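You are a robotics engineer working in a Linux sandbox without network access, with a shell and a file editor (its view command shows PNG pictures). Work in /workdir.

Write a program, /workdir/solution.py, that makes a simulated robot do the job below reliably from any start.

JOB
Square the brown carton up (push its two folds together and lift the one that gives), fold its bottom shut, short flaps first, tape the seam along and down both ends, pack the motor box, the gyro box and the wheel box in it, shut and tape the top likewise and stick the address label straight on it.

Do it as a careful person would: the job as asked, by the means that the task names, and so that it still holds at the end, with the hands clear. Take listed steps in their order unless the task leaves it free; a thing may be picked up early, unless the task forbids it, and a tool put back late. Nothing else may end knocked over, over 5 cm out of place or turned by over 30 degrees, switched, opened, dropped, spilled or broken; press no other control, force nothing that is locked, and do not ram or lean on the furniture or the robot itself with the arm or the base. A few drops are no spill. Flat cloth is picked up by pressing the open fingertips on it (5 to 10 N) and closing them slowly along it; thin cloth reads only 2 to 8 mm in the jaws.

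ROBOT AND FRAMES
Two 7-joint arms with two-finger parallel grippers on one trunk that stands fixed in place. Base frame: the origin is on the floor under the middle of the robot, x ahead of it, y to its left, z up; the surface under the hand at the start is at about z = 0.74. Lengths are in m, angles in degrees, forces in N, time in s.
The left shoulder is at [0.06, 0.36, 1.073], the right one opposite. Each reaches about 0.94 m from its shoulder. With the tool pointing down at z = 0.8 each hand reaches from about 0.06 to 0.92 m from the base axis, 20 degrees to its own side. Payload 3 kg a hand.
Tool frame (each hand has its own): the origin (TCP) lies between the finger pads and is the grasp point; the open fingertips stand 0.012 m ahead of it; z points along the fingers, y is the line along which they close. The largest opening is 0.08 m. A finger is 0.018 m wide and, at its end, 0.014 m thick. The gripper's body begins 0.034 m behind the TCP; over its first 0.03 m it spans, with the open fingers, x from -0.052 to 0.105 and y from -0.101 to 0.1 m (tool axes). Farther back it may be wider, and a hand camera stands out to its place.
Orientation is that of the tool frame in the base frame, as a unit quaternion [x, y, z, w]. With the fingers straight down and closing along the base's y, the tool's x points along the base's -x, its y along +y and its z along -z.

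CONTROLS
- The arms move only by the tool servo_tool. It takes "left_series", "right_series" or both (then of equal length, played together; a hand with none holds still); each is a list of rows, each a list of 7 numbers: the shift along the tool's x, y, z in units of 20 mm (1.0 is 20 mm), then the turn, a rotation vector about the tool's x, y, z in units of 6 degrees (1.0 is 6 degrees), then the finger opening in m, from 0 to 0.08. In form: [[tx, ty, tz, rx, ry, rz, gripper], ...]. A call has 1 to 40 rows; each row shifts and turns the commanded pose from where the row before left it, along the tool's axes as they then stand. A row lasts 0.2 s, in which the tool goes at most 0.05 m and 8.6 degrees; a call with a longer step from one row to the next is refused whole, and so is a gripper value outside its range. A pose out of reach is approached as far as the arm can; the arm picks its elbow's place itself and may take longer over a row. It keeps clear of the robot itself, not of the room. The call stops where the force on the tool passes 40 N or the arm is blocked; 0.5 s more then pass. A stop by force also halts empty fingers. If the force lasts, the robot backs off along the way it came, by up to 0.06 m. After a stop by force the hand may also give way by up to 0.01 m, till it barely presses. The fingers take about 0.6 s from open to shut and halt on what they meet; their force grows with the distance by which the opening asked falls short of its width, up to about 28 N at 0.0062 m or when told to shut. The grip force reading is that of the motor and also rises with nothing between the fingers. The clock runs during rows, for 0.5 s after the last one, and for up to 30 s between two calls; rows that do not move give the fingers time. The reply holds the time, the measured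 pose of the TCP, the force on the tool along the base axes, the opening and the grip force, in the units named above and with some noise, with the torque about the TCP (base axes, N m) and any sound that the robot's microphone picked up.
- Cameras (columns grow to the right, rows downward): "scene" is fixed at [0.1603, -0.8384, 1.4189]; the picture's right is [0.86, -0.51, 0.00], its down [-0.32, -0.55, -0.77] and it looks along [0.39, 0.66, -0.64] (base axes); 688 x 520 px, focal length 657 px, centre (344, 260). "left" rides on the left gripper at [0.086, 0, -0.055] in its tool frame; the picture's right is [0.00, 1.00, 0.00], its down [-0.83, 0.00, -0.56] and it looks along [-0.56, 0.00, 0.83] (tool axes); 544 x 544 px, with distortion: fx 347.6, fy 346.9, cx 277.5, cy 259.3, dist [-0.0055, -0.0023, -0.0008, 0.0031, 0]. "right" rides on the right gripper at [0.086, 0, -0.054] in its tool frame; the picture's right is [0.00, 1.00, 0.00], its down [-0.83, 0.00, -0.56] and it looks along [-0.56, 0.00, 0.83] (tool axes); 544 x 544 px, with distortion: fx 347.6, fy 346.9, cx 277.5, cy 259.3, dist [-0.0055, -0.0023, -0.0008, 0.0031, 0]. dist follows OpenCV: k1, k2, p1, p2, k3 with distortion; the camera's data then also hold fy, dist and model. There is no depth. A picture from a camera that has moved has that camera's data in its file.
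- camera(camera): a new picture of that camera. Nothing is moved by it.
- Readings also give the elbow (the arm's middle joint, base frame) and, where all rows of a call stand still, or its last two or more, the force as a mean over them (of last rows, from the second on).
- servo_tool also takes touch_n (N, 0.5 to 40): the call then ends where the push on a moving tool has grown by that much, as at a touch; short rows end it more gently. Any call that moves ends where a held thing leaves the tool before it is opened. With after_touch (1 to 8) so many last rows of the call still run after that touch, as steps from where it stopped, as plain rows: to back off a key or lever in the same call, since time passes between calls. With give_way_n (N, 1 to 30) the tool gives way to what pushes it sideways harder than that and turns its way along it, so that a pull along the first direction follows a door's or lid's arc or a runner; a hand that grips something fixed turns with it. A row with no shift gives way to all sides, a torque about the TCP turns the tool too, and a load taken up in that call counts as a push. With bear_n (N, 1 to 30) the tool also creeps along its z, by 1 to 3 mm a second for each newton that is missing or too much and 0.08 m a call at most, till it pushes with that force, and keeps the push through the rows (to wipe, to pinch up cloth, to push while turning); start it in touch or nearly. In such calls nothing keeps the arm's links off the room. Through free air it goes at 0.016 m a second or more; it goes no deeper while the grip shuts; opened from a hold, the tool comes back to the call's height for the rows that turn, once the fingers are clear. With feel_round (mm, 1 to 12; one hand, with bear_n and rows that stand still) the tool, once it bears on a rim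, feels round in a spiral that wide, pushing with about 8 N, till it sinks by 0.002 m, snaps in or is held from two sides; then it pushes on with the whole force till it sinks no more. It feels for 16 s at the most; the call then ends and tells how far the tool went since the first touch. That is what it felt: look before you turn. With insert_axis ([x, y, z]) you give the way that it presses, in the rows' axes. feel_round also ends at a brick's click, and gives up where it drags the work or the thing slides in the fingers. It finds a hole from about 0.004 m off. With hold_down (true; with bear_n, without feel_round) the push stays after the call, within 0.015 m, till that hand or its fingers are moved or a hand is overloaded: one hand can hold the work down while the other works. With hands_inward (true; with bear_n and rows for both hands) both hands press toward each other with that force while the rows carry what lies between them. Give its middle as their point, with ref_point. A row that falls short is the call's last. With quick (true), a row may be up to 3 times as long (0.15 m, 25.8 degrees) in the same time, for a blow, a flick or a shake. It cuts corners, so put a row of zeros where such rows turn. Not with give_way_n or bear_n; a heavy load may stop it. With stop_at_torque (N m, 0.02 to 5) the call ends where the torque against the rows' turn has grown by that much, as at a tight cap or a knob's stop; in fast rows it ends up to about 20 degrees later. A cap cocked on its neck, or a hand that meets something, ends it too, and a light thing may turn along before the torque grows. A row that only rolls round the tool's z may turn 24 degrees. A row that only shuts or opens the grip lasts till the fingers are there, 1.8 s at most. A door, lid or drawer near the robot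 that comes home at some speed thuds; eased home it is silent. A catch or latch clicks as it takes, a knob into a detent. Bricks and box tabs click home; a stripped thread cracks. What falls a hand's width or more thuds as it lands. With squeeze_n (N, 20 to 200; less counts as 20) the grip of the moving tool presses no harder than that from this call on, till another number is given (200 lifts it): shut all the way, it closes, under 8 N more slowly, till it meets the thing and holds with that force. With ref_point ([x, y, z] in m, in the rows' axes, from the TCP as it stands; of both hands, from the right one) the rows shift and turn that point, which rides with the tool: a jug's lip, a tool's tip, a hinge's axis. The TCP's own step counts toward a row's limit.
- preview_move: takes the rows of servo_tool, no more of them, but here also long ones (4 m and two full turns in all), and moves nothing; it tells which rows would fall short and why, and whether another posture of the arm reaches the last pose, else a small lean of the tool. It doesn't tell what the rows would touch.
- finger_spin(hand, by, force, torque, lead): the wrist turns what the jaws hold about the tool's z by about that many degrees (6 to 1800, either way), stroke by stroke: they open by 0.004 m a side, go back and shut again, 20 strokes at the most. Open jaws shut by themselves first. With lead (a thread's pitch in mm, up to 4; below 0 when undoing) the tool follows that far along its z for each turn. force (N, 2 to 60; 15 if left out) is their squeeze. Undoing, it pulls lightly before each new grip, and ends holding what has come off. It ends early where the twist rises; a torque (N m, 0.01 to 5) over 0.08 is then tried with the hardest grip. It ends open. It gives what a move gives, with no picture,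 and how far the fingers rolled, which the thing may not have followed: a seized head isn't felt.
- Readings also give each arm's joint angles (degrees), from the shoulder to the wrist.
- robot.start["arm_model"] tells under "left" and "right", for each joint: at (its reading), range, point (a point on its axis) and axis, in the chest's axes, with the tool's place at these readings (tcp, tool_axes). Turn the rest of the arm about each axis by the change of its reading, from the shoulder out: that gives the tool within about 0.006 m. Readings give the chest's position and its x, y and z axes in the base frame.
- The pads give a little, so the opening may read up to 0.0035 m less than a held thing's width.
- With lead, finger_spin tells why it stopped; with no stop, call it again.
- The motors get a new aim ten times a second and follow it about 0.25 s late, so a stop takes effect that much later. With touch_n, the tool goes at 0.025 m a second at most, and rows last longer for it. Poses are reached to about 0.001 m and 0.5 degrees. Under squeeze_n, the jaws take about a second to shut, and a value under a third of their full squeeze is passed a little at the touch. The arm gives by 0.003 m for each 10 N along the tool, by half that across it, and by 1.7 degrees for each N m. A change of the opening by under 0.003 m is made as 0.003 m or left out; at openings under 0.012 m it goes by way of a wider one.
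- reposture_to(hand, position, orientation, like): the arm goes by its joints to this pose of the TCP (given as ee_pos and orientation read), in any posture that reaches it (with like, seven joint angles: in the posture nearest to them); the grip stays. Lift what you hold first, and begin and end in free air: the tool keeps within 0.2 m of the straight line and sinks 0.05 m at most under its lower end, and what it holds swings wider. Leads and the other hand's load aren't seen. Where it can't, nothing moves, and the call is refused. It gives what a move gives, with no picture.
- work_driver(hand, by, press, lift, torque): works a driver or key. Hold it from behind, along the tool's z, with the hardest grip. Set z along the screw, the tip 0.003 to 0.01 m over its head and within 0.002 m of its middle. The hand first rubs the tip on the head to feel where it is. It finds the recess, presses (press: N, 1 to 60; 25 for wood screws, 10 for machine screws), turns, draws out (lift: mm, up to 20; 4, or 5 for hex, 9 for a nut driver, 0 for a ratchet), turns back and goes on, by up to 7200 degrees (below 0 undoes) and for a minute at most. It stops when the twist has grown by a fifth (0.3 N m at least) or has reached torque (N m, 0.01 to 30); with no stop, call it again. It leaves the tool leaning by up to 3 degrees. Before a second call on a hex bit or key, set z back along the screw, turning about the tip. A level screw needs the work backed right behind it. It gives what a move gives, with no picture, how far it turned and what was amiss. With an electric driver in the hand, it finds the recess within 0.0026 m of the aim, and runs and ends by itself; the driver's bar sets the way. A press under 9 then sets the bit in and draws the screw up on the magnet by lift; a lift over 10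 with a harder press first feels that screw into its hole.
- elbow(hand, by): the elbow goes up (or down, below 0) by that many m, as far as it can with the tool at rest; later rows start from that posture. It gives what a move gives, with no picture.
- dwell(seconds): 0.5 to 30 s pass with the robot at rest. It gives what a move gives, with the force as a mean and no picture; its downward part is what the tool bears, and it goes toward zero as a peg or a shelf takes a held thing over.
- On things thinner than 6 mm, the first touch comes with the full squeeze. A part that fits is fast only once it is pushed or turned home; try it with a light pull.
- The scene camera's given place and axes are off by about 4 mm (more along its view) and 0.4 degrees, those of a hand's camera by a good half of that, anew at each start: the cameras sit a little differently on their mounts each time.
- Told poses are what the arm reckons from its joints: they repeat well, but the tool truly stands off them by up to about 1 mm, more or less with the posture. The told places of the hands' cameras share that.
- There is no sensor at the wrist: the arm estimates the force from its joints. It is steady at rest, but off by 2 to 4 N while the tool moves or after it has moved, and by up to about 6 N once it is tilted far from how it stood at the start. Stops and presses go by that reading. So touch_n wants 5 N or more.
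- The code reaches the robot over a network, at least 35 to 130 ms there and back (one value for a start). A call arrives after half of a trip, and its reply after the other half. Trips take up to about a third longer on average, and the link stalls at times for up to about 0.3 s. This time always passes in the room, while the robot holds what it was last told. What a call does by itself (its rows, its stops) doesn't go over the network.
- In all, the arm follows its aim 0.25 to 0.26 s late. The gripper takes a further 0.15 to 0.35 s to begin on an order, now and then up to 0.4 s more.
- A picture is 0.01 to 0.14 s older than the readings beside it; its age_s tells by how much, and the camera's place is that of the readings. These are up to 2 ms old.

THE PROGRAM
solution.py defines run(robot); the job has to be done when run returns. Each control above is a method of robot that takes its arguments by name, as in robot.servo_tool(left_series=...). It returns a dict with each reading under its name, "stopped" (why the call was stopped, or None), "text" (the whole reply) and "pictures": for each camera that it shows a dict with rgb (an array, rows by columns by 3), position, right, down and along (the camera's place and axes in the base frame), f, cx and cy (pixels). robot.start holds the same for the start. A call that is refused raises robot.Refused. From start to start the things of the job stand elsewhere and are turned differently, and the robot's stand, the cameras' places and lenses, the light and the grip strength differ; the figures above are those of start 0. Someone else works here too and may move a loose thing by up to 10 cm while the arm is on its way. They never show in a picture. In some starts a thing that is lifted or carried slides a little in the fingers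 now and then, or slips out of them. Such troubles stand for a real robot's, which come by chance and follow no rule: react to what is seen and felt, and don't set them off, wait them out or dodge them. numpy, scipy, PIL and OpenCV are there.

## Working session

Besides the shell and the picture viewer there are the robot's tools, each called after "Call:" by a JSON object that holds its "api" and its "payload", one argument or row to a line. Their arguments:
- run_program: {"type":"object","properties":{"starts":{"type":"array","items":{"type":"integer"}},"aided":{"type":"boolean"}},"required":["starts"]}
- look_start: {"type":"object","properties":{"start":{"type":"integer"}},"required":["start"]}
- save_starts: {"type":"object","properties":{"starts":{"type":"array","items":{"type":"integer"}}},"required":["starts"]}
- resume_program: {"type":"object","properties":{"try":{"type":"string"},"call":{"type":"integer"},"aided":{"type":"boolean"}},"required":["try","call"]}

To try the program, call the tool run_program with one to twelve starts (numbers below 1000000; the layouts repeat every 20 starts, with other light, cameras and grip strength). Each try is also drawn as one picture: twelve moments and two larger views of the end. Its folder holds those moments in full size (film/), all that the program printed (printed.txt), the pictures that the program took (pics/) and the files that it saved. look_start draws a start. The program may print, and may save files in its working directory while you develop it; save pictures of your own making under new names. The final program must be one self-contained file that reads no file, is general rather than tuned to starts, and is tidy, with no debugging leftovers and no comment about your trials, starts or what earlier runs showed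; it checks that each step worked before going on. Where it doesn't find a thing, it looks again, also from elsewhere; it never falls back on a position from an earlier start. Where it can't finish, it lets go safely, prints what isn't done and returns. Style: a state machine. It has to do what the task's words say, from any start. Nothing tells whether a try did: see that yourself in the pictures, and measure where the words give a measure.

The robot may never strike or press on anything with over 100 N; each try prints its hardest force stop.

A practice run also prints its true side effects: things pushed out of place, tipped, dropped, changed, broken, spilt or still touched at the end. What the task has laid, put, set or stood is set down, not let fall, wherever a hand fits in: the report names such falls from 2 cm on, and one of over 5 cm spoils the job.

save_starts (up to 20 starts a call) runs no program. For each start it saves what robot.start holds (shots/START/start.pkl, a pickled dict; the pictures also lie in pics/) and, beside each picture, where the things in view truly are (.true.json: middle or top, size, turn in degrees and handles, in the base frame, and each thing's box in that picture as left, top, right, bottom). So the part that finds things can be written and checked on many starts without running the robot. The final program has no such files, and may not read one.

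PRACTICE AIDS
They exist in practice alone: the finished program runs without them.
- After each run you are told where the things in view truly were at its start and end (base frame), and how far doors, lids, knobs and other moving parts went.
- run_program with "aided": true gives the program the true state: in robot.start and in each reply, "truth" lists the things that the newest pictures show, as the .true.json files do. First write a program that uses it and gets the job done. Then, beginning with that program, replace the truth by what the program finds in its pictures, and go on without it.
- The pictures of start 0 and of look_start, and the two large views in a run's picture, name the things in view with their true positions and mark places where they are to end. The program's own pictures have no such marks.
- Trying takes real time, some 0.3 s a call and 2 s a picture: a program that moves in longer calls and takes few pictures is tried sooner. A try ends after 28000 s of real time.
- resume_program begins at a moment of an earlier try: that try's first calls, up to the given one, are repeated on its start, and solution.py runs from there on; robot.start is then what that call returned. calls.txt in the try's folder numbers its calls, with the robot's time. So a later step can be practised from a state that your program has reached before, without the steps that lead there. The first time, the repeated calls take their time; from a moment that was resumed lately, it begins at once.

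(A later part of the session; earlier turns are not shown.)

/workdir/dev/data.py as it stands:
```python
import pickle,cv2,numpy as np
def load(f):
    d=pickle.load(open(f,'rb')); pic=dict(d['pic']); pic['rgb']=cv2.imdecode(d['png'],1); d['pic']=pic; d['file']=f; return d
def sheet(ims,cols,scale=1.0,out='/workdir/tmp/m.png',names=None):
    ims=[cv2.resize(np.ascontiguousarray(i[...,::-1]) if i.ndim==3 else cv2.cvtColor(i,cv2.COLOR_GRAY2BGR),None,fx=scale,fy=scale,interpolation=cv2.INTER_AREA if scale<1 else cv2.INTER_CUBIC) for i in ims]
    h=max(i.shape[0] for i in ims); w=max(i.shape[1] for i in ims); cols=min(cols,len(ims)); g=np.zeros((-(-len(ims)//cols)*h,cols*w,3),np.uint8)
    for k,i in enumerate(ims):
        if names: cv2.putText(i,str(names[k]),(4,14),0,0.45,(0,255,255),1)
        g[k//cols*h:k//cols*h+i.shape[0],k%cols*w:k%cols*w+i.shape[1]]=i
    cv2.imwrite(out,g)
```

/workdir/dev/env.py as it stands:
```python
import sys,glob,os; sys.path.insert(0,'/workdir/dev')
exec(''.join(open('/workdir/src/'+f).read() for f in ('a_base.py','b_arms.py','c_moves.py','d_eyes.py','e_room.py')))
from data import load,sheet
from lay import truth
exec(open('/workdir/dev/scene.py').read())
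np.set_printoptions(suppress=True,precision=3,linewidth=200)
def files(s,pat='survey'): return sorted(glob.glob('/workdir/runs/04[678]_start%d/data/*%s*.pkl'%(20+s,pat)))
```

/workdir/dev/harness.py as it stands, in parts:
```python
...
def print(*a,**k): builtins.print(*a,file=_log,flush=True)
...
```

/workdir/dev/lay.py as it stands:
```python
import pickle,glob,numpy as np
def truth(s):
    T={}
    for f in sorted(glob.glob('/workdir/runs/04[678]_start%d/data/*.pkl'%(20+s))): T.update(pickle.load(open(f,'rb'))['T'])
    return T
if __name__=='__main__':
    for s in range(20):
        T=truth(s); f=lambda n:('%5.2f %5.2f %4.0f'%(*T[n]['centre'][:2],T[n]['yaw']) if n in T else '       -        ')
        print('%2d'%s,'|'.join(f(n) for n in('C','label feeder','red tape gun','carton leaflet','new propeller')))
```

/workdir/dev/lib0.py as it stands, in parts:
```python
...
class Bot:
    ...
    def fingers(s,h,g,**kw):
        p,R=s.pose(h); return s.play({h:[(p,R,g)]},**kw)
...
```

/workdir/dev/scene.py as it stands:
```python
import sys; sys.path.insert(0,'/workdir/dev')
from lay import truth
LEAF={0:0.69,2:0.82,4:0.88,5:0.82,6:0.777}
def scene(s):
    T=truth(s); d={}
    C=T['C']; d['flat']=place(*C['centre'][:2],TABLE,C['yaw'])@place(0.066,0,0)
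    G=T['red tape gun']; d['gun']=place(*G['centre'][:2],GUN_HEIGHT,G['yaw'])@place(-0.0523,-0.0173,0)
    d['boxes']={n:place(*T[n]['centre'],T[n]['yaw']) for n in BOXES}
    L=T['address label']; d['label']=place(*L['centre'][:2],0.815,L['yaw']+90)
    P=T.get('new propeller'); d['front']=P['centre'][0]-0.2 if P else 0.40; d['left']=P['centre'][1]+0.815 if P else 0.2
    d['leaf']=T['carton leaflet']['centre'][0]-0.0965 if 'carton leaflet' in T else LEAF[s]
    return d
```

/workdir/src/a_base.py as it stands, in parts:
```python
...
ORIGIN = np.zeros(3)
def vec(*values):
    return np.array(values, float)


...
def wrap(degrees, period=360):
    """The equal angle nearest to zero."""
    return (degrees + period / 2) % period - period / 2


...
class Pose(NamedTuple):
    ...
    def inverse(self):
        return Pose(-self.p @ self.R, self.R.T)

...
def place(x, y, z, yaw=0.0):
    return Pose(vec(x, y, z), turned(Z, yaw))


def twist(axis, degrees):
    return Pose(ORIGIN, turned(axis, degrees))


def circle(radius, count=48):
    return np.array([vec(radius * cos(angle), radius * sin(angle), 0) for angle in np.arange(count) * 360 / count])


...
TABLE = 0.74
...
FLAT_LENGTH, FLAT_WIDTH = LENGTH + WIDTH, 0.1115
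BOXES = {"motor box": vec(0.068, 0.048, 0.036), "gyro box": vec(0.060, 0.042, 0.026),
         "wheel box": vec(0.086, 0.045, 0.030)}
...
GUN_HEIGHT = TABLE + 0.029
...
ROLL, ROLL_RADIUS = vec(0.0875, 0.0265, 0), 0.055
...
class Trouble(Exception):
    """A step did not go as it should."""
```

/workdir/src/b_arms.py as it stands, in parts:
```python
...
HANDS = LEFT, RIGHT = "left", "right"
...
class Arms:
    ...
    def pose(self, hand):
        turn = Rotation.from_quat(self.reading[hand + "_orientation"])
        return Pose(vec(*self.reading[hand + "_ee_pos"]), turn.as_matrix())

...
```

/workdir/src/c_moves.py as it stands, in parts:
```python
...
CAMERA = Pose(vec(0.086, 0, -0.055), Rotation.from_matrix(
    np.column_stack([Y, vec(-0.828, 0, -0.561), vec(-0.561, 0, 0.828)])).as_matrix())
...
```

```bash
cd /workdir; cat > src/d_eyes.py <<'E'

# ---------------------------------------------------------------- seeing

def ramp(value, low, high):
    """0 at low, 1 at high."""
    return np.clip((value - low) / (high - low), 0, 1)


def corners(low, high):
    return np.stack(np.meshgrid(*zip(low, high)), -1).reshape(-1, 3)


def closed(image, size):
    return cv2.morphologyEx(image, cv2.MORPH_CLOSE, cv2.getStructuringElement(cv2.MORPH_ELLIPSE, (size, size)))


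# How well a pixel's redness, yellowness and brightness suit a colour.
COLOURS = {
    "card": lambda r, y, b: ramp(r, 0.04, 0.11) * ramp(y, 0.07, 0.15) * ramp(r, 0.5, 0.42) * np.maximum(ramp(y, 0.52, 0.44), ramp(b, -0.8, -0.65)),
    "red": lambda r, y, b: ramp(r - np.maximum(y, 0), 0.15, 0.3),
    "motor box": lambda r, y, b: ramp(-r - y, 0.15, 0.27),
    "gyro box": lambda r, y, b: ramp(y - r, 0.12, 0.28) * ramp(r, -0.02, -0.1),
    "wheel box": lambda r, y, b: np.maximum(ramp(r, 0.42, 0.5), ramp(r - y / 2, 0.09, 0.15)) * ramp(y, -0.02, 0.03),
    "dark": lambda r, y, b: ramp(b, -0.4, -0.6) * ramp(np.abs(r + 0.04), 0.16, 0.1) * ramp(np.abs(y + 0.05), 0.2, 0.13),
    "white": lambda r, y, b: ramp(b, -0.55, -0.35) * ramp(np.hypot(r, y), 0.2, 0.1),
    "tape": lambda r, y, b: ramp(r, 0.24, 0.3),
}


class View:
    """A hand camera's picture, with its colours taken relative to the white table."""

    def __init__(self, picture, opening):
        self.eye = Pose(vec(*picture["position"]), np.column_stack([picture[axis] for axis in ("right", "down", "along")]))
        self.focal, self.centre = vec(picture["f"], picture.get("fy", picture["f"])), vec(picture["cx"], picture["cy"])
        self.dist = vec(*picture.get("dist", [0] * 5))
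        rgb = np.asarray(picture["rgb"], np.float32)
        self.rgb = rgb
        light = np.log(cv2.GaussianBlur(rgb, (0, 0), 0.8) + 8)
        red, yellow, bright = light[..., 0] - light[..., 1], light[..., 1] - light[..., 2], light[..., 1]
        pale = (np.abs(red - 0.05) < 0.14) & (np.abs(yellow - 0.1) < 0.17) & (bright > np.percentile(bright, 97) - 0.5)
        white = pale & (rgb.max(2) < 250)
        if white.sum() < 2000:
            white = bright >= np.percentile(bright, 90)
        self.red, self.yellow = red - np.median(red[white]), yellow - np.median(yellow[white])
        self.bright = bright - np.median(bright[pale | white])
        self.free = np.ones(bright.shape, np.uint8)
        hand = self.eye @ CAMERA.inverse()
        for part in [corners((-0.013, opening / 2 - 0.003, -0.034), (0.014, opening / 2 + 0.03, 0.016)) * vec(1, side, 1) for side in (-1, 1)] + [corners((-0.02, -0.1, -0.04), (0.023, 0.1, -0.033))]:
            cv2.fillConvexPoly(self.free, cv2.convexHull(self.pixels(hand(part)).astype(np.int32)), 0)
        self.maps = {}

    def votes(self, colour):
        """1 where that colour shows, -1 where it doesn't, 0 behind the fingers."""
        if colour not in self.maps:
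            match = COLOURS[colour](self.red, self.yellow, self.bright).astype(np.float32)
            if colour in BOXES:
                match = closed(match, 2 * int(3.2 / (self.eye.p[2] - TABLE)) + 1)
            self.maps[colour] = (2 * match - 1) * self.free
        return self.maps[colour]

    def pixels(self, points):
        local = (points - self.eye.p) @ self.eye.R
        xy = local[..., :2] / np.maximum(local[..., 2:], 0.01)
        k1, k2, p1, p2, _ = self.dist
        r2 = np.minimum((xy ** 2).sum(-1, keepdims=True), 2)
        tangential = vec(p2, p1)
        return (xy * (1 + k1 * r2 + k2 * r2 ** 2 + 2 * (xy @ tangential)[..., None]) + r2 * tangential) * self.focal + self.centre

    def sample(self, image, points):
        """The image's values at those points; nan where they aren't seen."""
        pixels = self.pixels(points).astype(np.float32)
        rows = pixels.reshape(-1, pixels.shape[-2], 2)
        image = np.where(self.free, image, np.float32("nan"))
        return cv2.remap(image, rows, None, cv2.INTER_LINEAR, borderValue=math.nan).reshape(pixels.shape[:-1])

    def count(self, colour, parts):
        """The sum of the votes within the outline of those convex parts, and the outline's area."""
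        outlines = [self.pixels(part) for part in parts]
        points, size = np.vstack(outlines), self.free.shape[::-1]
        low, high = (np.clip(corner, 0, size).astype(int) for corner in (points.min(0), points.max(0) + 2))
        if (high <= low).any():
            return 0.0, 0
        mask = np.zeros((high - low)[::-1], np.uint8)
        for outline in outlines:
            cv2.fillConvexPoly(mask, cv2.convexHull((16 * (outline - low)).astype(np.int32)), 1, shift=4)
        area = cv2.countNonZero(mask)
        return cv2.mean(self.votes(colour)[low[1]:high[1], low[0]:high[0]], mask)[0] * area, area


def mosaic(views, image, xs, ys, z):
    """Each view's image on a level plane: rows along x, columns along y."""
    points = np.stack(np.meshgrid(xs, ys, [z], indexing="ij"), -1)[:, :, 0]
    return np.array([view.sample(image(view), points) for view in views])


def mean_seen(images):
    seen = np.isfinite(images)
    return np.where(seen, images, 0).sum(0) / np.maximum(seen.sum(0), 1)


def spots(views, colour, z, radius, xs, ys, count=2):
    """Where, within those ranges, most of a disc at that height has the colour."""
    step = 0.004
    xs, ys = np.arange(*xs, step), np.arange(*ys, step)
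    image = mean_seen(mosaic(views, lambda view: view.votes(colour) + 1, xs, ys, z)).astype(np.float32)
    size = 2 * round(radius / step) + 1
    image = cv2.filter2D(image, -1, cv2.getStructuringElement(cv2.MORPH_ELLIPSE, (size, size)).astype(np.float32), borderType=cv2.BORDER_CONSTANT)
    found, least = [], image.max() / 2
    while len(found) < count and image.max() > least:
        i, j = np.unravel_index(image.argmax(), image.shape)
        found.append(vec(xs[i], ys[j], 0))
        cv2.circle(image, (int(j), int(i)), size, 0, -1)
    return found


def agreement(views, layers):
    """The votes for a model, given as layers of (colour, weight, convex parts), and the most that there could be."""
    counts = [(weight * votes, max(weight, 0) * area) for colour, weight, parts in layers for view in views
              for votes, area in [view.count(colour, parts)]]
    return np.sum(counts, 0)


def fit(views, model, guesses, steps):
    """The model's values that suit the views best, and how well they do (1 at best)."""
    loss = lambda values: -agreement(views, model(*values))[0]
    values = vec(*min(guesses, key=loss))
    for scale in (1, 0.4, 0.12):
        simplex = values + scale * np.vstack([np.zeros(len(values)), np.diag(steps)])
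        values = minimize(loss, values, method="Nelder-Mead", options=dict(initial_simplex=simplex, maxfev=22 * len(values))).x
    votes, most = agreement(views, model(*values))
    return values, votes / max(most, 1)


def find(views, name, shape, z, starts, least, yaws):
    """The pose of a rigid thing whose middle is near one of the starts."""
    model = lambda x, y, yaw: [(colour, weight, [place(x, y, z, yaw)(part) for part in parts]) for colour, weight, parts in shape]
    fits = [fit(views, model, [(*start[:2], yaw) for yaw in yaws], (0.012, 0.012, 8)) for start in starts]
    (x, y, yaw), quality = max(fits, key=lambda fitted: agreement(views, model(*fitted[0]))[0], default=(ORIGIN, 0))
    QUAL[name] = quality
    if quality < least:
        raise Unseen(name)
    return place(x, y, z, wrap(yaw))
QUAL={}

WORK_X = (0.2, 0.9)


def find_flat(views):
    """The flat carton, its x toward the fold that is farther from the slits in its upper layer."""
    shape = [("card", 1, [corners((-FLAT_LENGTH, -FLAT_WIDTH, 0.002), (FLAT_LENGTH, FLAT_WIDTH, 0.009))])]
    flat = find(views, "carton", shape, TABLE, spots(views, "card", TABLE + 0.01, 0.12, WORK_X, (-0.55, 0.15), 1), 0.7, range(0, 180, 10))

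    def slit(pose):
        points = np.stack(np.meshgrid(np.linspace(-0.037, -0.018, 20), np.r_[-0.1:-0.055:10j, 0.055:0.1:10j], [0.01]), -1)[:, :, 0]
        profiles = np.array([view.sample(view.bright, pose(points)) for view in views])
        return mean_seen((profiles.max(2) - profiles.min(2)).ravel())

    QUAL['slit']=sorted(float(slit(p)) for p in (flat, flat @ twist(Z, 180)))
    return max((flat, flat @ twist(Z, 180)), key=slit)


GUN_SHAPE = [("red", 1, [corners((-0.101, -0.011, -0.012), (0.025, 0.011, 0.014)), ROLL + circle(0.037, 24) + 0.029 * Z])]


def find_gun(views, xs=WORK_X, ys=(-0.7, -0.2)):
    about_hub = [(colour, weight, [part - ROLL for part in parts]) for colour, weight, parts in GUN_SHAPE]
    hubs = spots(views, "red", GUN_HEIGHT + 0.029, 0.037, xs, ys)
    return find(views, "tape gun", about_hub, GUN_HEIGHT, hubs, 0.5, range(-180, 180, 6)) @ place(*-ROLL)


LABEL = corners((-0.045, -0.03, 0), (0.045, 0.03, 0))
FEEDER_TOP, LABEL_ON_FEEDER = TABLE + 0.075, place(-0.038, 0, 0)


def find_feeder(views, xs=WORK_X, ys=(-0.25, 0.35)):
    """The label feeder with a label on it; its x runs away from the end where the label sticks out."""
    label, body = LABEL_ON_FEEDER(LABEL), corners((-0.059, -0.06, -0.075), (0.059, 0.06, 0))
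    shape = [("dark", 1, [body, label]), ("dark", -2, [label])]
    return find(views, "label feeder", shape, FEEDER_TOP, spots(views, "dark", TABLE + 0.05, 0.06, xs, ys, 3), 0.4, range(-180, 180, 10))


def find_box(views, name, xs=WORK_X, ys=(-0.3, 0.35), floor=TABLE):
    size = BOXES[name]
    return find(views, name, [(name, 1, [corners(-size / 2, size / 2)])], floor + size[2] / 2,
                spots(views, name, floor + size[2], 0.03, xs, ys), 0.35, range(0, 180, 15))
E
python3 - <<'E'
s=open('/workdir/src/a_base.py').read()
s=s.replace('''    """A step did not go as it should."""
''','''    """A step did not go as it should."""


class Unseen(Trouble):
    """A thing was not found in the pictures."""

    def __str__(self):
        return f"the {self.args[0]} was not found"
''')
open('/workdir/src/a_base.py','w').write(s)
E
cat > tmp/v1.py <<'E'
exec(open('/workdir/dev/env.py').read())
import time
from multiprocessing import Pool
def err(n,f,T,period=360):
    try: P=f()
    except Unseen: return '%s UNSEEN %.2f'%(n,QUAL.get(n,0))
    d=T.inverse()(P.p); return '%s %4.1f %4.1f %4.1f q%.2f'%(n[:2],1e3*d[0],1e3*d[1],wrap(P.yaw-T.yaw,period),QUAL[n])
def one(s):
    d=scene(s); t=time.time(); V=[View(load(f)['pic'],0.08) for f in files(s)]
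    o=[err('carton',lambda:find_flat(V),d['flat'])+' %.2f/%.2f'%tuple(QUAL.get('slit',(0,0))),err('tape gun',lambda:find_gun(V),d['gun']),err('label feeder',lambda:find_feeder(V),d['label']@place(0.038,0,0))]+[err(n,lambda:find_box(V,n),d['boxes'][n],180) for n in BOXES]
    return '%2d '%s+'|'.join(o)+' %.0fs'%(time.time()-t)
if __name__=='__main__': print('\n'.join(Pool(2).map(one,range(20))))
E
OMP_NUM_THREADS=1 python3 tmp/v1.py
```

```text
 0 ca -0.3  0.0 -0.5 q0.94 0.04/1.02|ta -0.2  4.9 -1.5 q0.71|la -1.0  2.7 -1.9 q0.79|mo  5.1 -2.0  0.5 q0.40|gy  2.2 -3.5 -0.8 q0.64|wh  3.7  0.9  2.2 q0.46 1s
 1 ca  3.3 -0.6  0.2 q0.94 0.05/0.55|ta -1.1  1.3  0.0 q0.85|la  0.2 -2.1 -0.3 q0.76|mo -1.5 -0.6  3.8 q0.36|gy  1.8 -0.5 -3.5 q0.55|wh -0.6  0.2 -0.5 q0.64 1s
 2 ca  4.0  1.4  0.5 q0.94 0.03/0.79|ta  2.7 -1.2  0.5 q0.90|la  1.3  0.5  0.2 q0.60|motor box UNSEEN 0.31|gy -0.9  0.5  0.3 q0.41|wh -0.9 -0.7  2.1 q0.86 1s
 3 ca  1.1  0.9  0.4 q0.96 0.04/0.95|ta  4.0 -0.2  0.7 q0.96|la -1.8  0.6  1.4 q0.73|mo  0.2  2.0  4.0 q0.58|gy -0.9 -1.1 -0.5 q0.86|wh -0.4  0.9 -0.3 q0.63 1s
 4 ca  1.8  1.3 -0.1 q0.83 0.03/0.61|ta -2.1  5.3  0.2 q0.87|la  5.7 -1.4 -0.2 q0.57|mo -3.5 -2.4 -0.1 q0.46|gy -0.8 -6.1  0.8 q0.78|wh  1.3 -1.4  3.5 q0.57 1s
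 5 ca  2.6 -1.2 -0.2 q0.94 0.04/0.82|ta -0.1  3.4  0.5 q0.90|la  0.2 -3.6 -0.0 q0.74|motor box UNSEEN 0.18|gy -2.1 -0.5  1.6 q0.70|wh  2.5  1.4  0.4 q0.87 1s
 6 ca  3.2  1.3  0.2 q0.97 0.03/0.80|ta  2.0 -0.9  0.5 q0.88|la  0.0 -4.2 -1.1 q0.78|mo -0.4  2.4  0.4 q0.70|gy  2.1 -3.6 -0.5 q0.83|wh  0.3  4.3  0.9 q0.58 1s
 7 ca  4.8 -2.5  0.6 q0.94 0.03/0.59|ta  0.9 -2.5  0.9 q0.89|la -0.0 -4.2  0.0 q0.83|motor box UNSEEN 0.26|gy  1.1 -2.9 -1.8 q0.78|wh -0.3 -3.3 -0.1 q0.79 1s
 8 ca  0.8  0.5 -0.3 q0.93 0.03/0.82|ta  5.4  0.7  0.9 q0.89|la -2.5 -0.3 -0.2 q0.65|mo -1.6 -1.5 -1.0 q0.41|gy -0.1 -0.8  2.7 q0.81|wh -0.1 -0.6  1.5 q0.85 1s
 9 ca  0.7 -0.8 -0.0 q0.97 0.03/0.84|ta  1.8 -1.0  0.1 q0.94|la -4.8 -0.9 -1.6 q0.81|mo -2.2  0.3  3.6 q0.49|gy  4.0 -0.9  1.6 q0.52|wh -2.6  3.2 -0.2 q0.90 1s
10 ca  1.9  0.6 -0.1 q0.96 0.04/0.84|ta  1.2  1.0  0.2 q0.92|la  0.8  0.0 -1.0 q0.79|mo  1.3  1.3  1.8 q0.66|gy -0.3 -0.5  0.8 q0.84|wh  0.1 -0.5  0.1 q0.91 1s
11 ca  6.4 -0.7 -0.0 q0.97 0.03/0.86|ta -0.0 -2.7  0.6 q0.92|la -0.8 -2.7 -0.3 q0.81|mo  2.7  2.3 -0.6 q0.41|gy -0.8  1.4  0.0 q0.86|wh -0.4  2.0 -0.5 q0.63 1s
12 ca  2.8 -0.4  0.1 q0.97 0.04/0.84|ta  2.9  1.2  0.8 q0.90|la -0.9 -0.8  0.1 q0.67|motor box UNSEEN 0.27|gy  0.6  2.2  1.5 q0.83|wh  0.8  0.3 -0.6 q0.88 1s
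13 ca  6.0 -1.5 -0.4 q0.97 0.04/0.93|ta -2.0 -2.9  0.5 q0.96|la  0.5 -0.2  0.3 q0.78|mo  1.2 -0.6 -0.3 q0.39|gy  1.1 -1.6  0.1 q0.87|wh  1.8  0.4 -0.4 q0.67 1s
14 ca  3.3 -0.8 -0.5 q0.96 0.03/0.96|ta  2.7 -0.1  0.4 q0.93|la -4.7 -1.4 -1.2 q0.73|motor box UNSEEN 0.27|gy -3.5  0.3  1.4 q0.71|wh  0.5  2.7  0.1 q0.91 1s
15 ca  4.1 -4.5 -0.2 q0.98 0.04/0.84|ta -1.5 -4.8  0.8 q0.93|la -3.5  0.2 -0.6 q0.83|mo -1.9  1.2  0.3 q0.81|gy  1.0  1.7  0.8 q0.85|wh  0.6 -2.1 -0.3 q0.39 1s
16 ca  3.5 -1.9 -0.6 q0.93 0.04/0.55|ta  4.3 -1.8  1.0 q0.92|la -0.1 -0.3 -0.9 q0.77|mo  0.5  0.9 -0.6 q0.76|gyro box UNSEEN 0.34|wh  0.3 -0.7  0.7 q0.60 1s
17 ca  1.9 -2.2 -0.1 q0.93 0.03/0.77|ta  1.0 -0.4  0.3 q0.90|la -3.3  0.6  1.2 q0.59|mo -1.9 -4.1  3.2 q0.35|gyro box UNSEEN 0.34|wh -3.4  3.0  0.5 q0.93 1s
18 ca  6.1  1.6  0.2 q0.98 0.04/0.92|ta  1.6 -6.2  1.1 q0.90|la -0.7 -2.0  0.9 q0.67|mo  1.6  0.5 -1.4 q0.63|gy -2.9  0.7  0.2 q0.82|wh  1.2  1.4 -0.4 q0.49 1s
19 ca  3.3 -2.4 -0.2 q0.92 0.04/0.58|ta  3.4 -4.6  1.2 q0.92|la -0.8 -1.6  0.8 q0.80|mo -3.7  1.4 -2.6 q0.42|gy -3.4  3.4  5.0 q0.69|wh  2.7 -1.0  0.5 q0.75 1s
```

```bash
cd /workdir; cat > tmp/f1.py <<'E'
exec(open('/workdir/dev/env.py').read())
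import pickle
ims=[]
for s in range(0,12):
    d=pickle.load(open('/workdir/shots/%d/start.pkl'%s,'rb')); h=HANDS[s%2]
    v=View(d['pictures'][h],0.08); H=Pose(vec(*d[h+'_ee_pos']),Rotation.from_quat(d[h+'_orientation']).as_matrix())
    im=cv2.resize((255*(v.rgb/255)**0.7).astype(np.uint8),None,fx=3,fy=3,interpolation=cv2.INTER_CUBIC); g=d[h+'_finger_gap']/2
    for side in(-1,1):
        for q in v.pixels(H(corners((-0.009,g,-0.009),(0.009,g+0.008,0.012))*vec(1,side,1))): cv2.circle(im,(int(3*q[0]+1.5),int(3*q[1]+1.5)),2,(255,0,0),-1)
    ims.append(np.hstack([im[1000:1350,150:500],im[1000:1350,1150:1500]]))
    print(h,H.inverse()(v.eye.p)*1e3,d[h+'_finger_gap'],v.focal,v.centre)
sheet(ims,3,0.9)
E
python3 tmp/f1.py
```

```text
left [ 85.81    0.6   -54.928] 0.08 [347.6 346.9] [277.5 259.3]
right [ 85.401  -0.629 -56.4  ] 0.08 [347.6 346.9] [277.5 259.3]
left [ 85.7  -0.3 -54.8] 0.0799 [347.6 346.9] [277.5 259.3]
right [ 85.4   0.6 -56. ] 0.0801 [347.6 346.9] [277.5 259.3]
left [ 85.401  -0.529 -54.8  ] 0.0801 [347.6 346.9] [277.5 259.3]
right [ 86.313   0.167 -55.827] 0.0801 [347.6 346.9] [277.5 259.3]
left [ 86.    0.4 -55.1] 0.08 [347.6 346.9] [277.5 259.3]
right [ 86.401  -0.527 -57.   ] 0.0799 [347.6 346.9] [277.5 259.3]
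left [ 85.5    -0.171 -55.2  ] 0.08 [347.6 346.9] [277.5 259.3]
right [ 86.4  -0.6 -56.7] 0.08 [347.6 346.9] [277.5 259.3]
left [ 85.7  -0.4 -54.8] 0.08 [347.6 346.9] [277.5 259.3]
right [ 85.    0.2 -56.3] 0.08 [347.6 346.9] [277.5 259.3]
```

View /workdir/tmp/m.png

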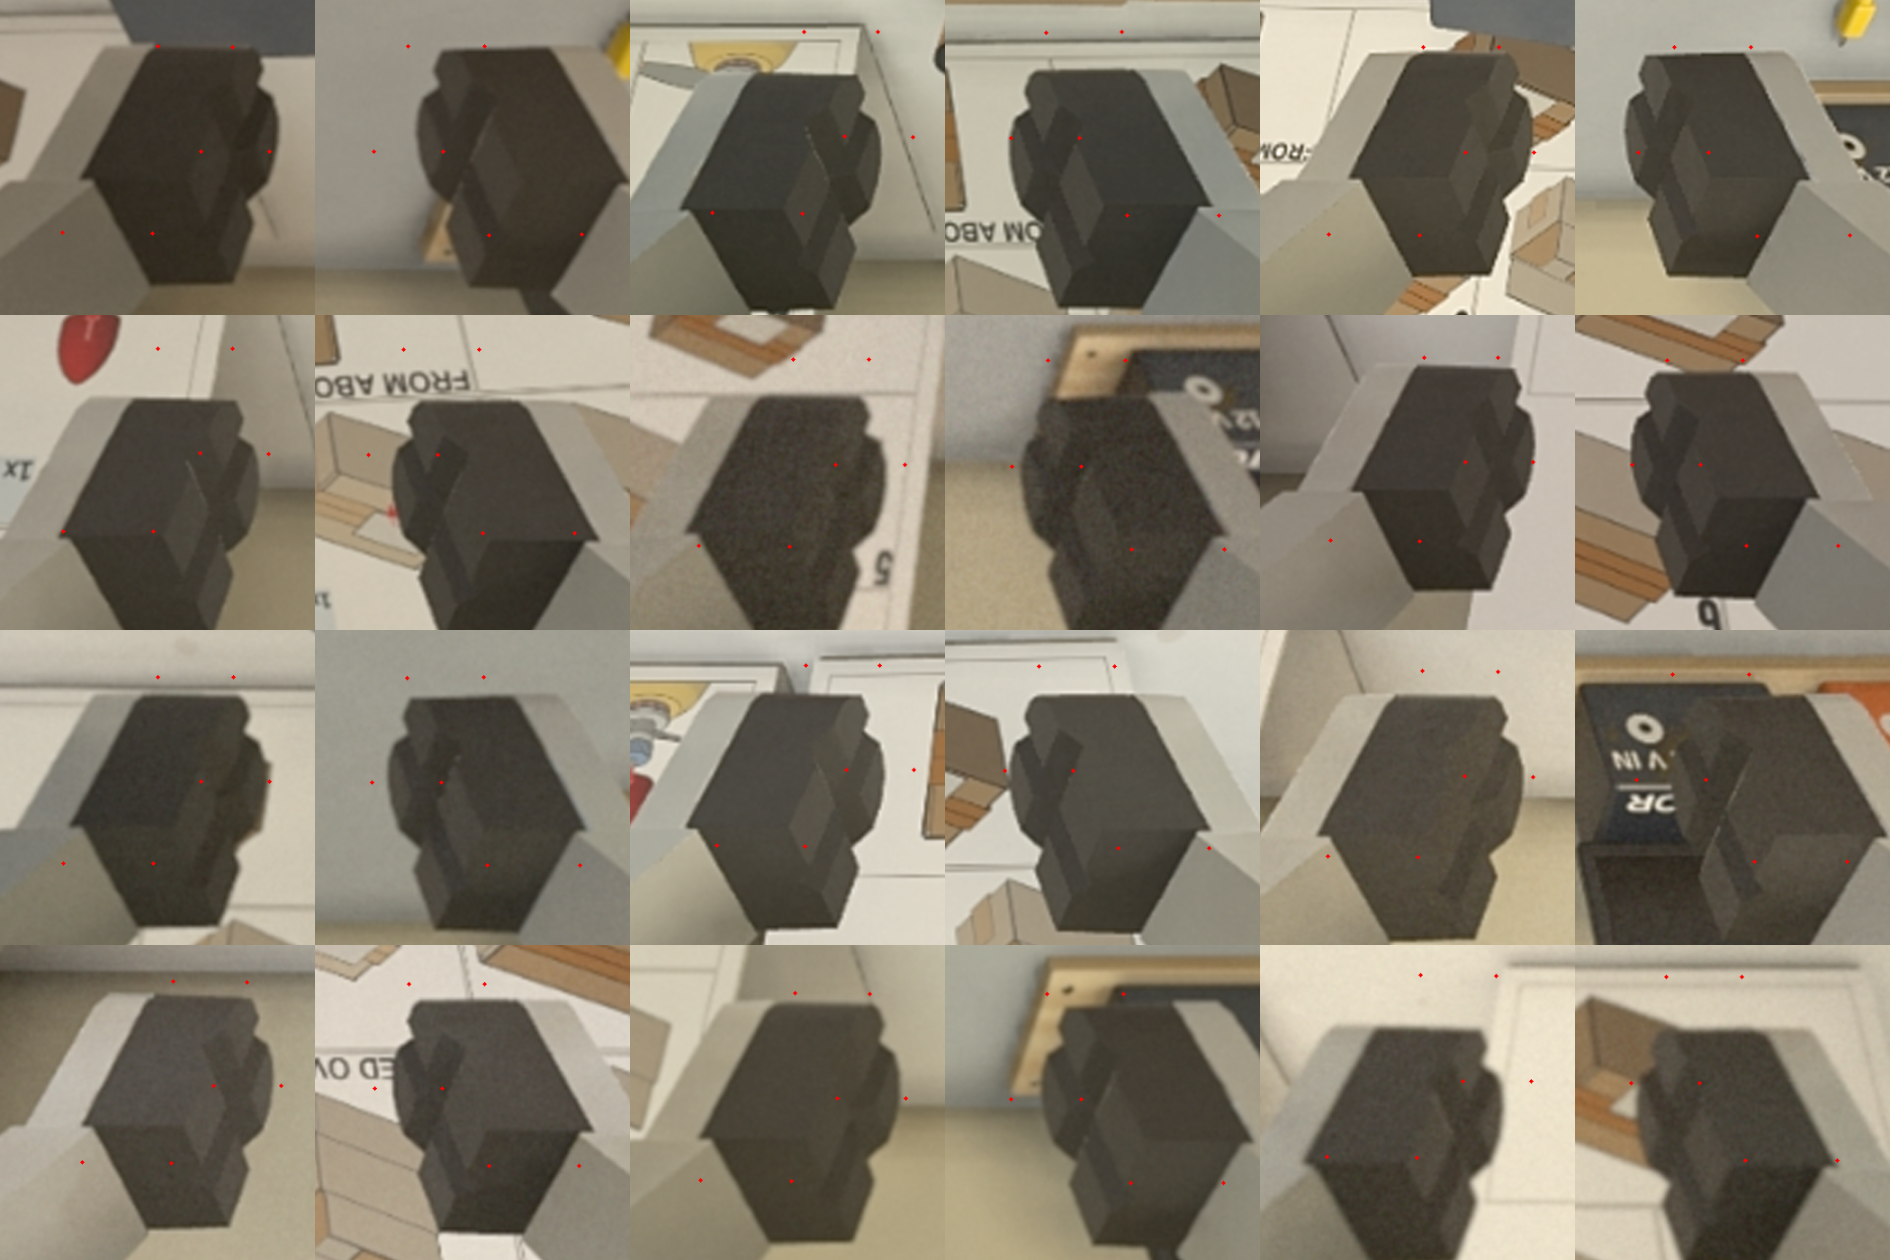

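```bash
cd /workdir; wc -l src/* dev/*; cat src/a_base.py src/b_arms.py
```

```text
   137 src/a_base.py
   144 src/b_arms.py
   179 src/c_moves.py
   186 src/d_eyes.py
   247 src/e_room.py
   350 src/f_job.py
   120 dev/base1.py
     3 dev/build.sh
    10 dev/data.py
    17 dev/dry.py
    21 dev/e1.py
    70 dev/e10.py
    90 dev/e11.py
   114 dev/e12.py
   136 dev/e13.py
   138 dev/e14.py
   132 dev/e15.py
    21 dev/e16.py
    28 dev/e2.py
    32 dev/e3.py
    29 dev/e4.py
    22 dev/e5.py
    38 dev/e6.py
    23 dev/e7.py
    13 dev/e8.py
    17 dev/e9.py
     7 dev/env.py
    72 dev/harness.py
    56 dev/kin.py
     5 dev/last.sh
     9 dev/lay.py
   145 dev/lib0.py
    14 dev/maps.py
    14 dev/mont.py
    12 dev/scene.py
     1 dev/stop
    37 dev/truth.py
    39 dev/vis.py
    25 dev/x1.py
    40 dev/x2.py
    42 dev/x3.py
    20 dev/x4.py
    15 dev/x5.py
  2870 total
"""Square, shut, tape, pack, close and label a carton with two arms."""

import math
from typing import NamedTuple

import cv2
import numpy as np
from scipy.optimize import least_squares, minimize
from scipy.spatial.transform import Rotation

# ---------------------------------------------------------------- geometry

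X, Y, Z = np.eye(3)
ORIGIN = np.zeros(3)


def vec(*values):
    return np.array(values, float)


def unit(v):
    return v / np.linalg.norm(v)


def sin(degrees):
    return math.sin(math.radians(degrees))


def cos(degrees):
    return math.cos(math.radians(degrees))


def wrap(degrees, period=360):
    """The equal angle nearest to zero."""
    return (degrees + period / 2) % period - period / 2


def heading(v):
    return math.degrees(math.atan2(v[1], v[0]))


def span(start, stop, step):
    """Values after start, up to stop, at most step apart."""
    count = max(1, math.ceil(abs(stop - start) / step - 1e-9))
    return np.linspace(start, stop, count + 1)[1:]


def turned(axis, degrees):
    return cv2.Rodrigues(axis * math.radians(degrees))[0]


def axes(z, x):
    """The orientation with that z axis and its x axis nearest to x."""
    z = unit(z)
    x = unit(x - z * (x @ z))
    return np.column_stack([x, np.cross(z, x), z])


class Pose(NamedTuple):
    p: np.ndarray
    R: np.ndarray

    def __call__(self, points):
        return self.p + np.asarray(points) @ self.R.T

    def __matmul__(self, other):
        return Pose(self(other.p), self.R @ other.R)

    def inverse(self):
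        return Pose(-self.p @ self.R, self.R.T)

    def shifted(self, shift):
        return Pose(self.p + shift, self.R)

    def blend(self, other, share):
        turn = Rotation.from_matrix(self.R.T @ other.R).as_rotvec()
        return Pose(self.p + share * (other.p - self.p), self.R @ cv2.Rodrigues(share * turn)[0])

    def angle_to(self, other):
        return math.degrees(math.acos(np.clip((np.trace(self.R.T @ other.R) - 1) / 2, -1, 1)))

    @property
    def yaw(self):
        return heading(self.R[:, 0])


def place(x, y, z, yaw=0.0):
    return Pose(vec(x, y, z), turned(Z, yaw))


def twist(axis, degrees):
    return Pose(ORIGIN, turned(axis, degrees))


def circle(radius, count=48):
    return np.array([vec(radius * cos(angle), radius * sin(angle), 0) for angle in np.arange(count) * 360 / count])


def put(own, point, R):
    """The pose with orientation R whose own point lies at point."""
    return Pose(point - R @ own, R)


# ---------------------------------------------------------------- the things

TABLE = 0.74

# The carton's frame lies in the middle of its walls, x along the seam, z toward the end in work.
LENGTH, WIDTH = 0.095, 0.0675  # half of the inside
BOARD = 0.0035
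FLAP = 0.067
SHORT_HINGE, LONG_HINGE, LID = 0.0415, 0.0455, 0.0465
ON_SIDE, ON_FLAPS, ON_BOTTOM = TABLE + 0.071, TABLE + 0.113, TABLE + LID  # heights of that middle
FLAT_LENGTH, FLAT_WIDTH = LENGTH + WIDTH, 0.1115

BOXES = {"motor box": vec(0.068, 0.048, 0.036), "gyro box": vec(0.060, 0.042, 0.026),
         "wheel box": vec(0.086, 0.045, 0.030)}

# The gun's frame lies where its handle is gripped, x toward the roller, y toward the roll.
GUN_HEIGHT = TABLE + 0.029
ROLLER = vec(0.194, -0.033, 0)
ROLL, ROLL_RADIUS = vec(0.0875, 0.0265, 0), 0.055
TAIL = 0.052  # of tape down each end

LEAFLET_LEAN = 36


class Trouble(Exception):
    """A step did not go as it should."""


class Unseen(Trouble):
    """A thing was not found in the pictures."""

    def __str__(self):
        return f"the {self.args[0]} was not found"


# ---------------------------------------------------------------- the arms

HANDS = LEFT, RIGHT = "left", "right"
SIDE = {LEFT: 1, RIGHT: -1}
SHOULDER = {hand: vec(0.06, 0.36 * SIDE[hand], 1.073) for hand in HANDS}
DOWN = axes(-Z, -X)
WRIST_MIDDLE = -45
CLEAR_HEIGHT = 1.04
PARK = {LEFT: Pose(vec(0.44, 0.24, 1.08), DOWN), RIGHT: Pose(vec(0.46, -0.42, 1.08), DOWN)}
PARK_JOINTS = {LEFT: [18, -25, 0, 145, 0, 60, 18], RIGHT: [-9, -24, 0, 144, 0, 60, -9]}


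def lean_and_spin(R):
    """Splits an orientation into a lean from the vertical and a spin from DOWN."""
    axis = np.cross(-Z, R[:, 2])
    size = np.linalg.norm(axis)
    lean = axis / size * math.atan2(size, -R[2, 2]) if size > 1e-9 else ORIGIN
    return lean, heading(-cv2.Rodrigues(-lean)[0] @ R[:, 0])


def wrist_angle(hand, pose, near=WRIST_MIDDLE):
    """About what the last joint reads at that pose, and the spin that goes with it."""
    bearing = heading(pose.p - SHOULDER[hand])
    angle = near + wrap(SIDE[hand] * (lean_and_spin(pose.R)[1] - bearing) - near)
    return angle, bearing + SIDE[hand] * angle


class Arms:
    """Moves the hands through poses given in the base frame."""

    def __init__(self, robot):
        self.robot = robot
        self.reading = robot.start
        self.aim = {hand: self.pose(hand) for hand in HANDS}
        self.opening = {hand: float(np.clip(self.gap(hand), 0, 0.08)) for hand in HANDS}
        self.heard = ""

    def pose(self, hand):
        turn = Rotation.from_quat(self.reading[hand + "_orientation"])
        return Pose(vec(*self.reading[hand + "_ee_pos"]), turn.as_matrix())

    def gap(self, hand):
        return self.reading[hand + "_finger_gap"]

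    def force(self, hand):
        return vec(*self.reading[hand + "_ft_force"])

    def take(self, reading):
        self.reading = reading
        self.heard += " ".join(str(value) for key, value in reading.items() if "heard" in key)

    def dwell(self, seconds):
        self.take(self.robot.dwell(seconds=seconds))

    def settle(self, hands=HANDS):
        """Takes the measured poses for the commanded ones."""
        for hand in hands:
            self.aim[hand] = self.pose(hand)

    def rows(self, hand, poses):
        rows, last = [], self.aim[hand]
        for pose in poses:
            step = last.inverse() @ pose
            turn = Rotation.from_matrix(step.R).as_rotvec(degrees=True)
            rows.append([*map(float, step.p / 0.02), *map(float, turn / 6), self.opening[hand]])
            last = pose
        return rows

    def play(self, paths, **options):
        """One row for each pose. Tells whether a touch that was asked for ended it."""
        count = len(next(iter(paths.values())))
        for first in range(0, count, 40):
            part = {hand: path[first:first + 40] for hand, path in paths.items()}
            series = {hand + "_series": self.rows(hand, path) for hand, path in part.items()}
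            self.take(self.robot.servo_tool(**series, **options))
            self.aim.update({hand: path[-1] for hand, path in part.items()})
            stopped = self.reading["stopped"]
            if stopped and "touch_n" in options and "changed by" in stopped:
                self.settle(paths)
                return True
            if stopped:
                self.settle()
                raise Trouble("a move was stopped: " + stopped.split(";")[0].split(" (the")[0])
            if "out of reach" in self.reading["text"]:
                self.settle(paths)
                raise Trouble("a pose was out of reach")
        return False

    def move(self, ways, opening=None, step=0.04, turn=8, **options):
        """Straight lines from pose to pose; with two hands, their poses are reached together."""
        if opening is not None:
            self.opening.update({hand: float(opening) for hand in ways})
        paths = {hand: [] for hand in ways}
        now = {hand: self.aim[hand] for hand in ways}
        for goals in zip(*ways.values()):
            goals = dict(zip(ways, goals))
            size = max(max(np.linalg.norm(goal.p - now[hand].p) / step, goal.angle_to(now[hand]) / turn)
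                       for hand, goal in goals.items())
            for hand, goal in goals.items():
                paths[hand] += [now[hand].blend(goal, share) for share in span(0, 1, 1 / max(size, 1))]
            now = goals
        return self.play(paths, **options)

    def shift(self, hands, by, **options):
        return self.move({hand: [self.aim[hand].shifted(by)] for hand in hands}, **options)

    def grip(self, hand, opening, **options):
        self.move({hand: [self.aim[hand]]}, opening=opening, **options)

    def flight(self, hand, goal, height):
        """Up, over and down, turning the way that the wrist allows."""
        start = self.aim[hand]
        spins = (wrist_angle(hand, start, self.reading[hand + "_joint angles"][6])[1],
                 wrist_angle(hand, goal)[1])
        leans = lean_and_spin(start.R)[0], lean_and_spin(goal.R)[0]
        ends = [pose.shifted(Z * max(0, height - pose.p[2])) for pose in (start, goal)]
        size = max(np.linalg.norm(ends[1].p - ends[0].p) / 0.045,
                   math.hypot(spins[1] - spins[0], math.degrees(np.linalg.norm(leans[1] - leans[0]))) / 7.5)
        over = [Pose(ends[0].p + share * (ends[1].p - ends[0].p),
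                     cv2.Rodrigues(leans[0] + share * (leans[1] - leans[0]))[0]
                     @ turned(Z, spins[0] + share * (spins[1] - spins[0])) @ DOWN)
                for share in span(0, 1, 1 / max(size, 1))]
        return [ends[0]], over, [goal]

    def travel(self, goals, opening=None, height=CLEAR_HEIGHT):
        """Takes hands through free air, keeping above that height on the way."""
        ways = {hand: [] for hand in goals}
        for legs in zip(*(self.flight(hand, goal, height) for hand, goal in goals.items())):
            count = max(map(len, legs))
            for hand, leg in zip(goals, legs):
                ways[hand] += leg + leg[-1:] * (count - len(leg))
        self.move(ways, opening=opening, step=0.048, turn=8.4)


    def park(self, hands=HANDS):
        """Takes the hands out of the way, and elbows that have wandered back to their usual places."""
        self.travel({hand: PARK[hand] for hand in hands})
        for hand in hands:
            if np.abs(vec(*self.reading[hand + "_joint angles"]) - PARK_JOINTS[hand]).max() > 15:
                print('   reposture', hand, self.reading[hand + "_joint angles"], self.reading['time_s'])
                self.take(self.robot.reposture_to(hand=hand, position=PARK[hand].p.tolist(), like=PARK_JOINTS[hand],
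                                                  orientation=Rotation.from_matrix(DOWN).as_quat().tolist()))
                print('   ->', self.reading[hand + "_joint angles"], self.reading['time_s'], self.reading['text'][:150])
```

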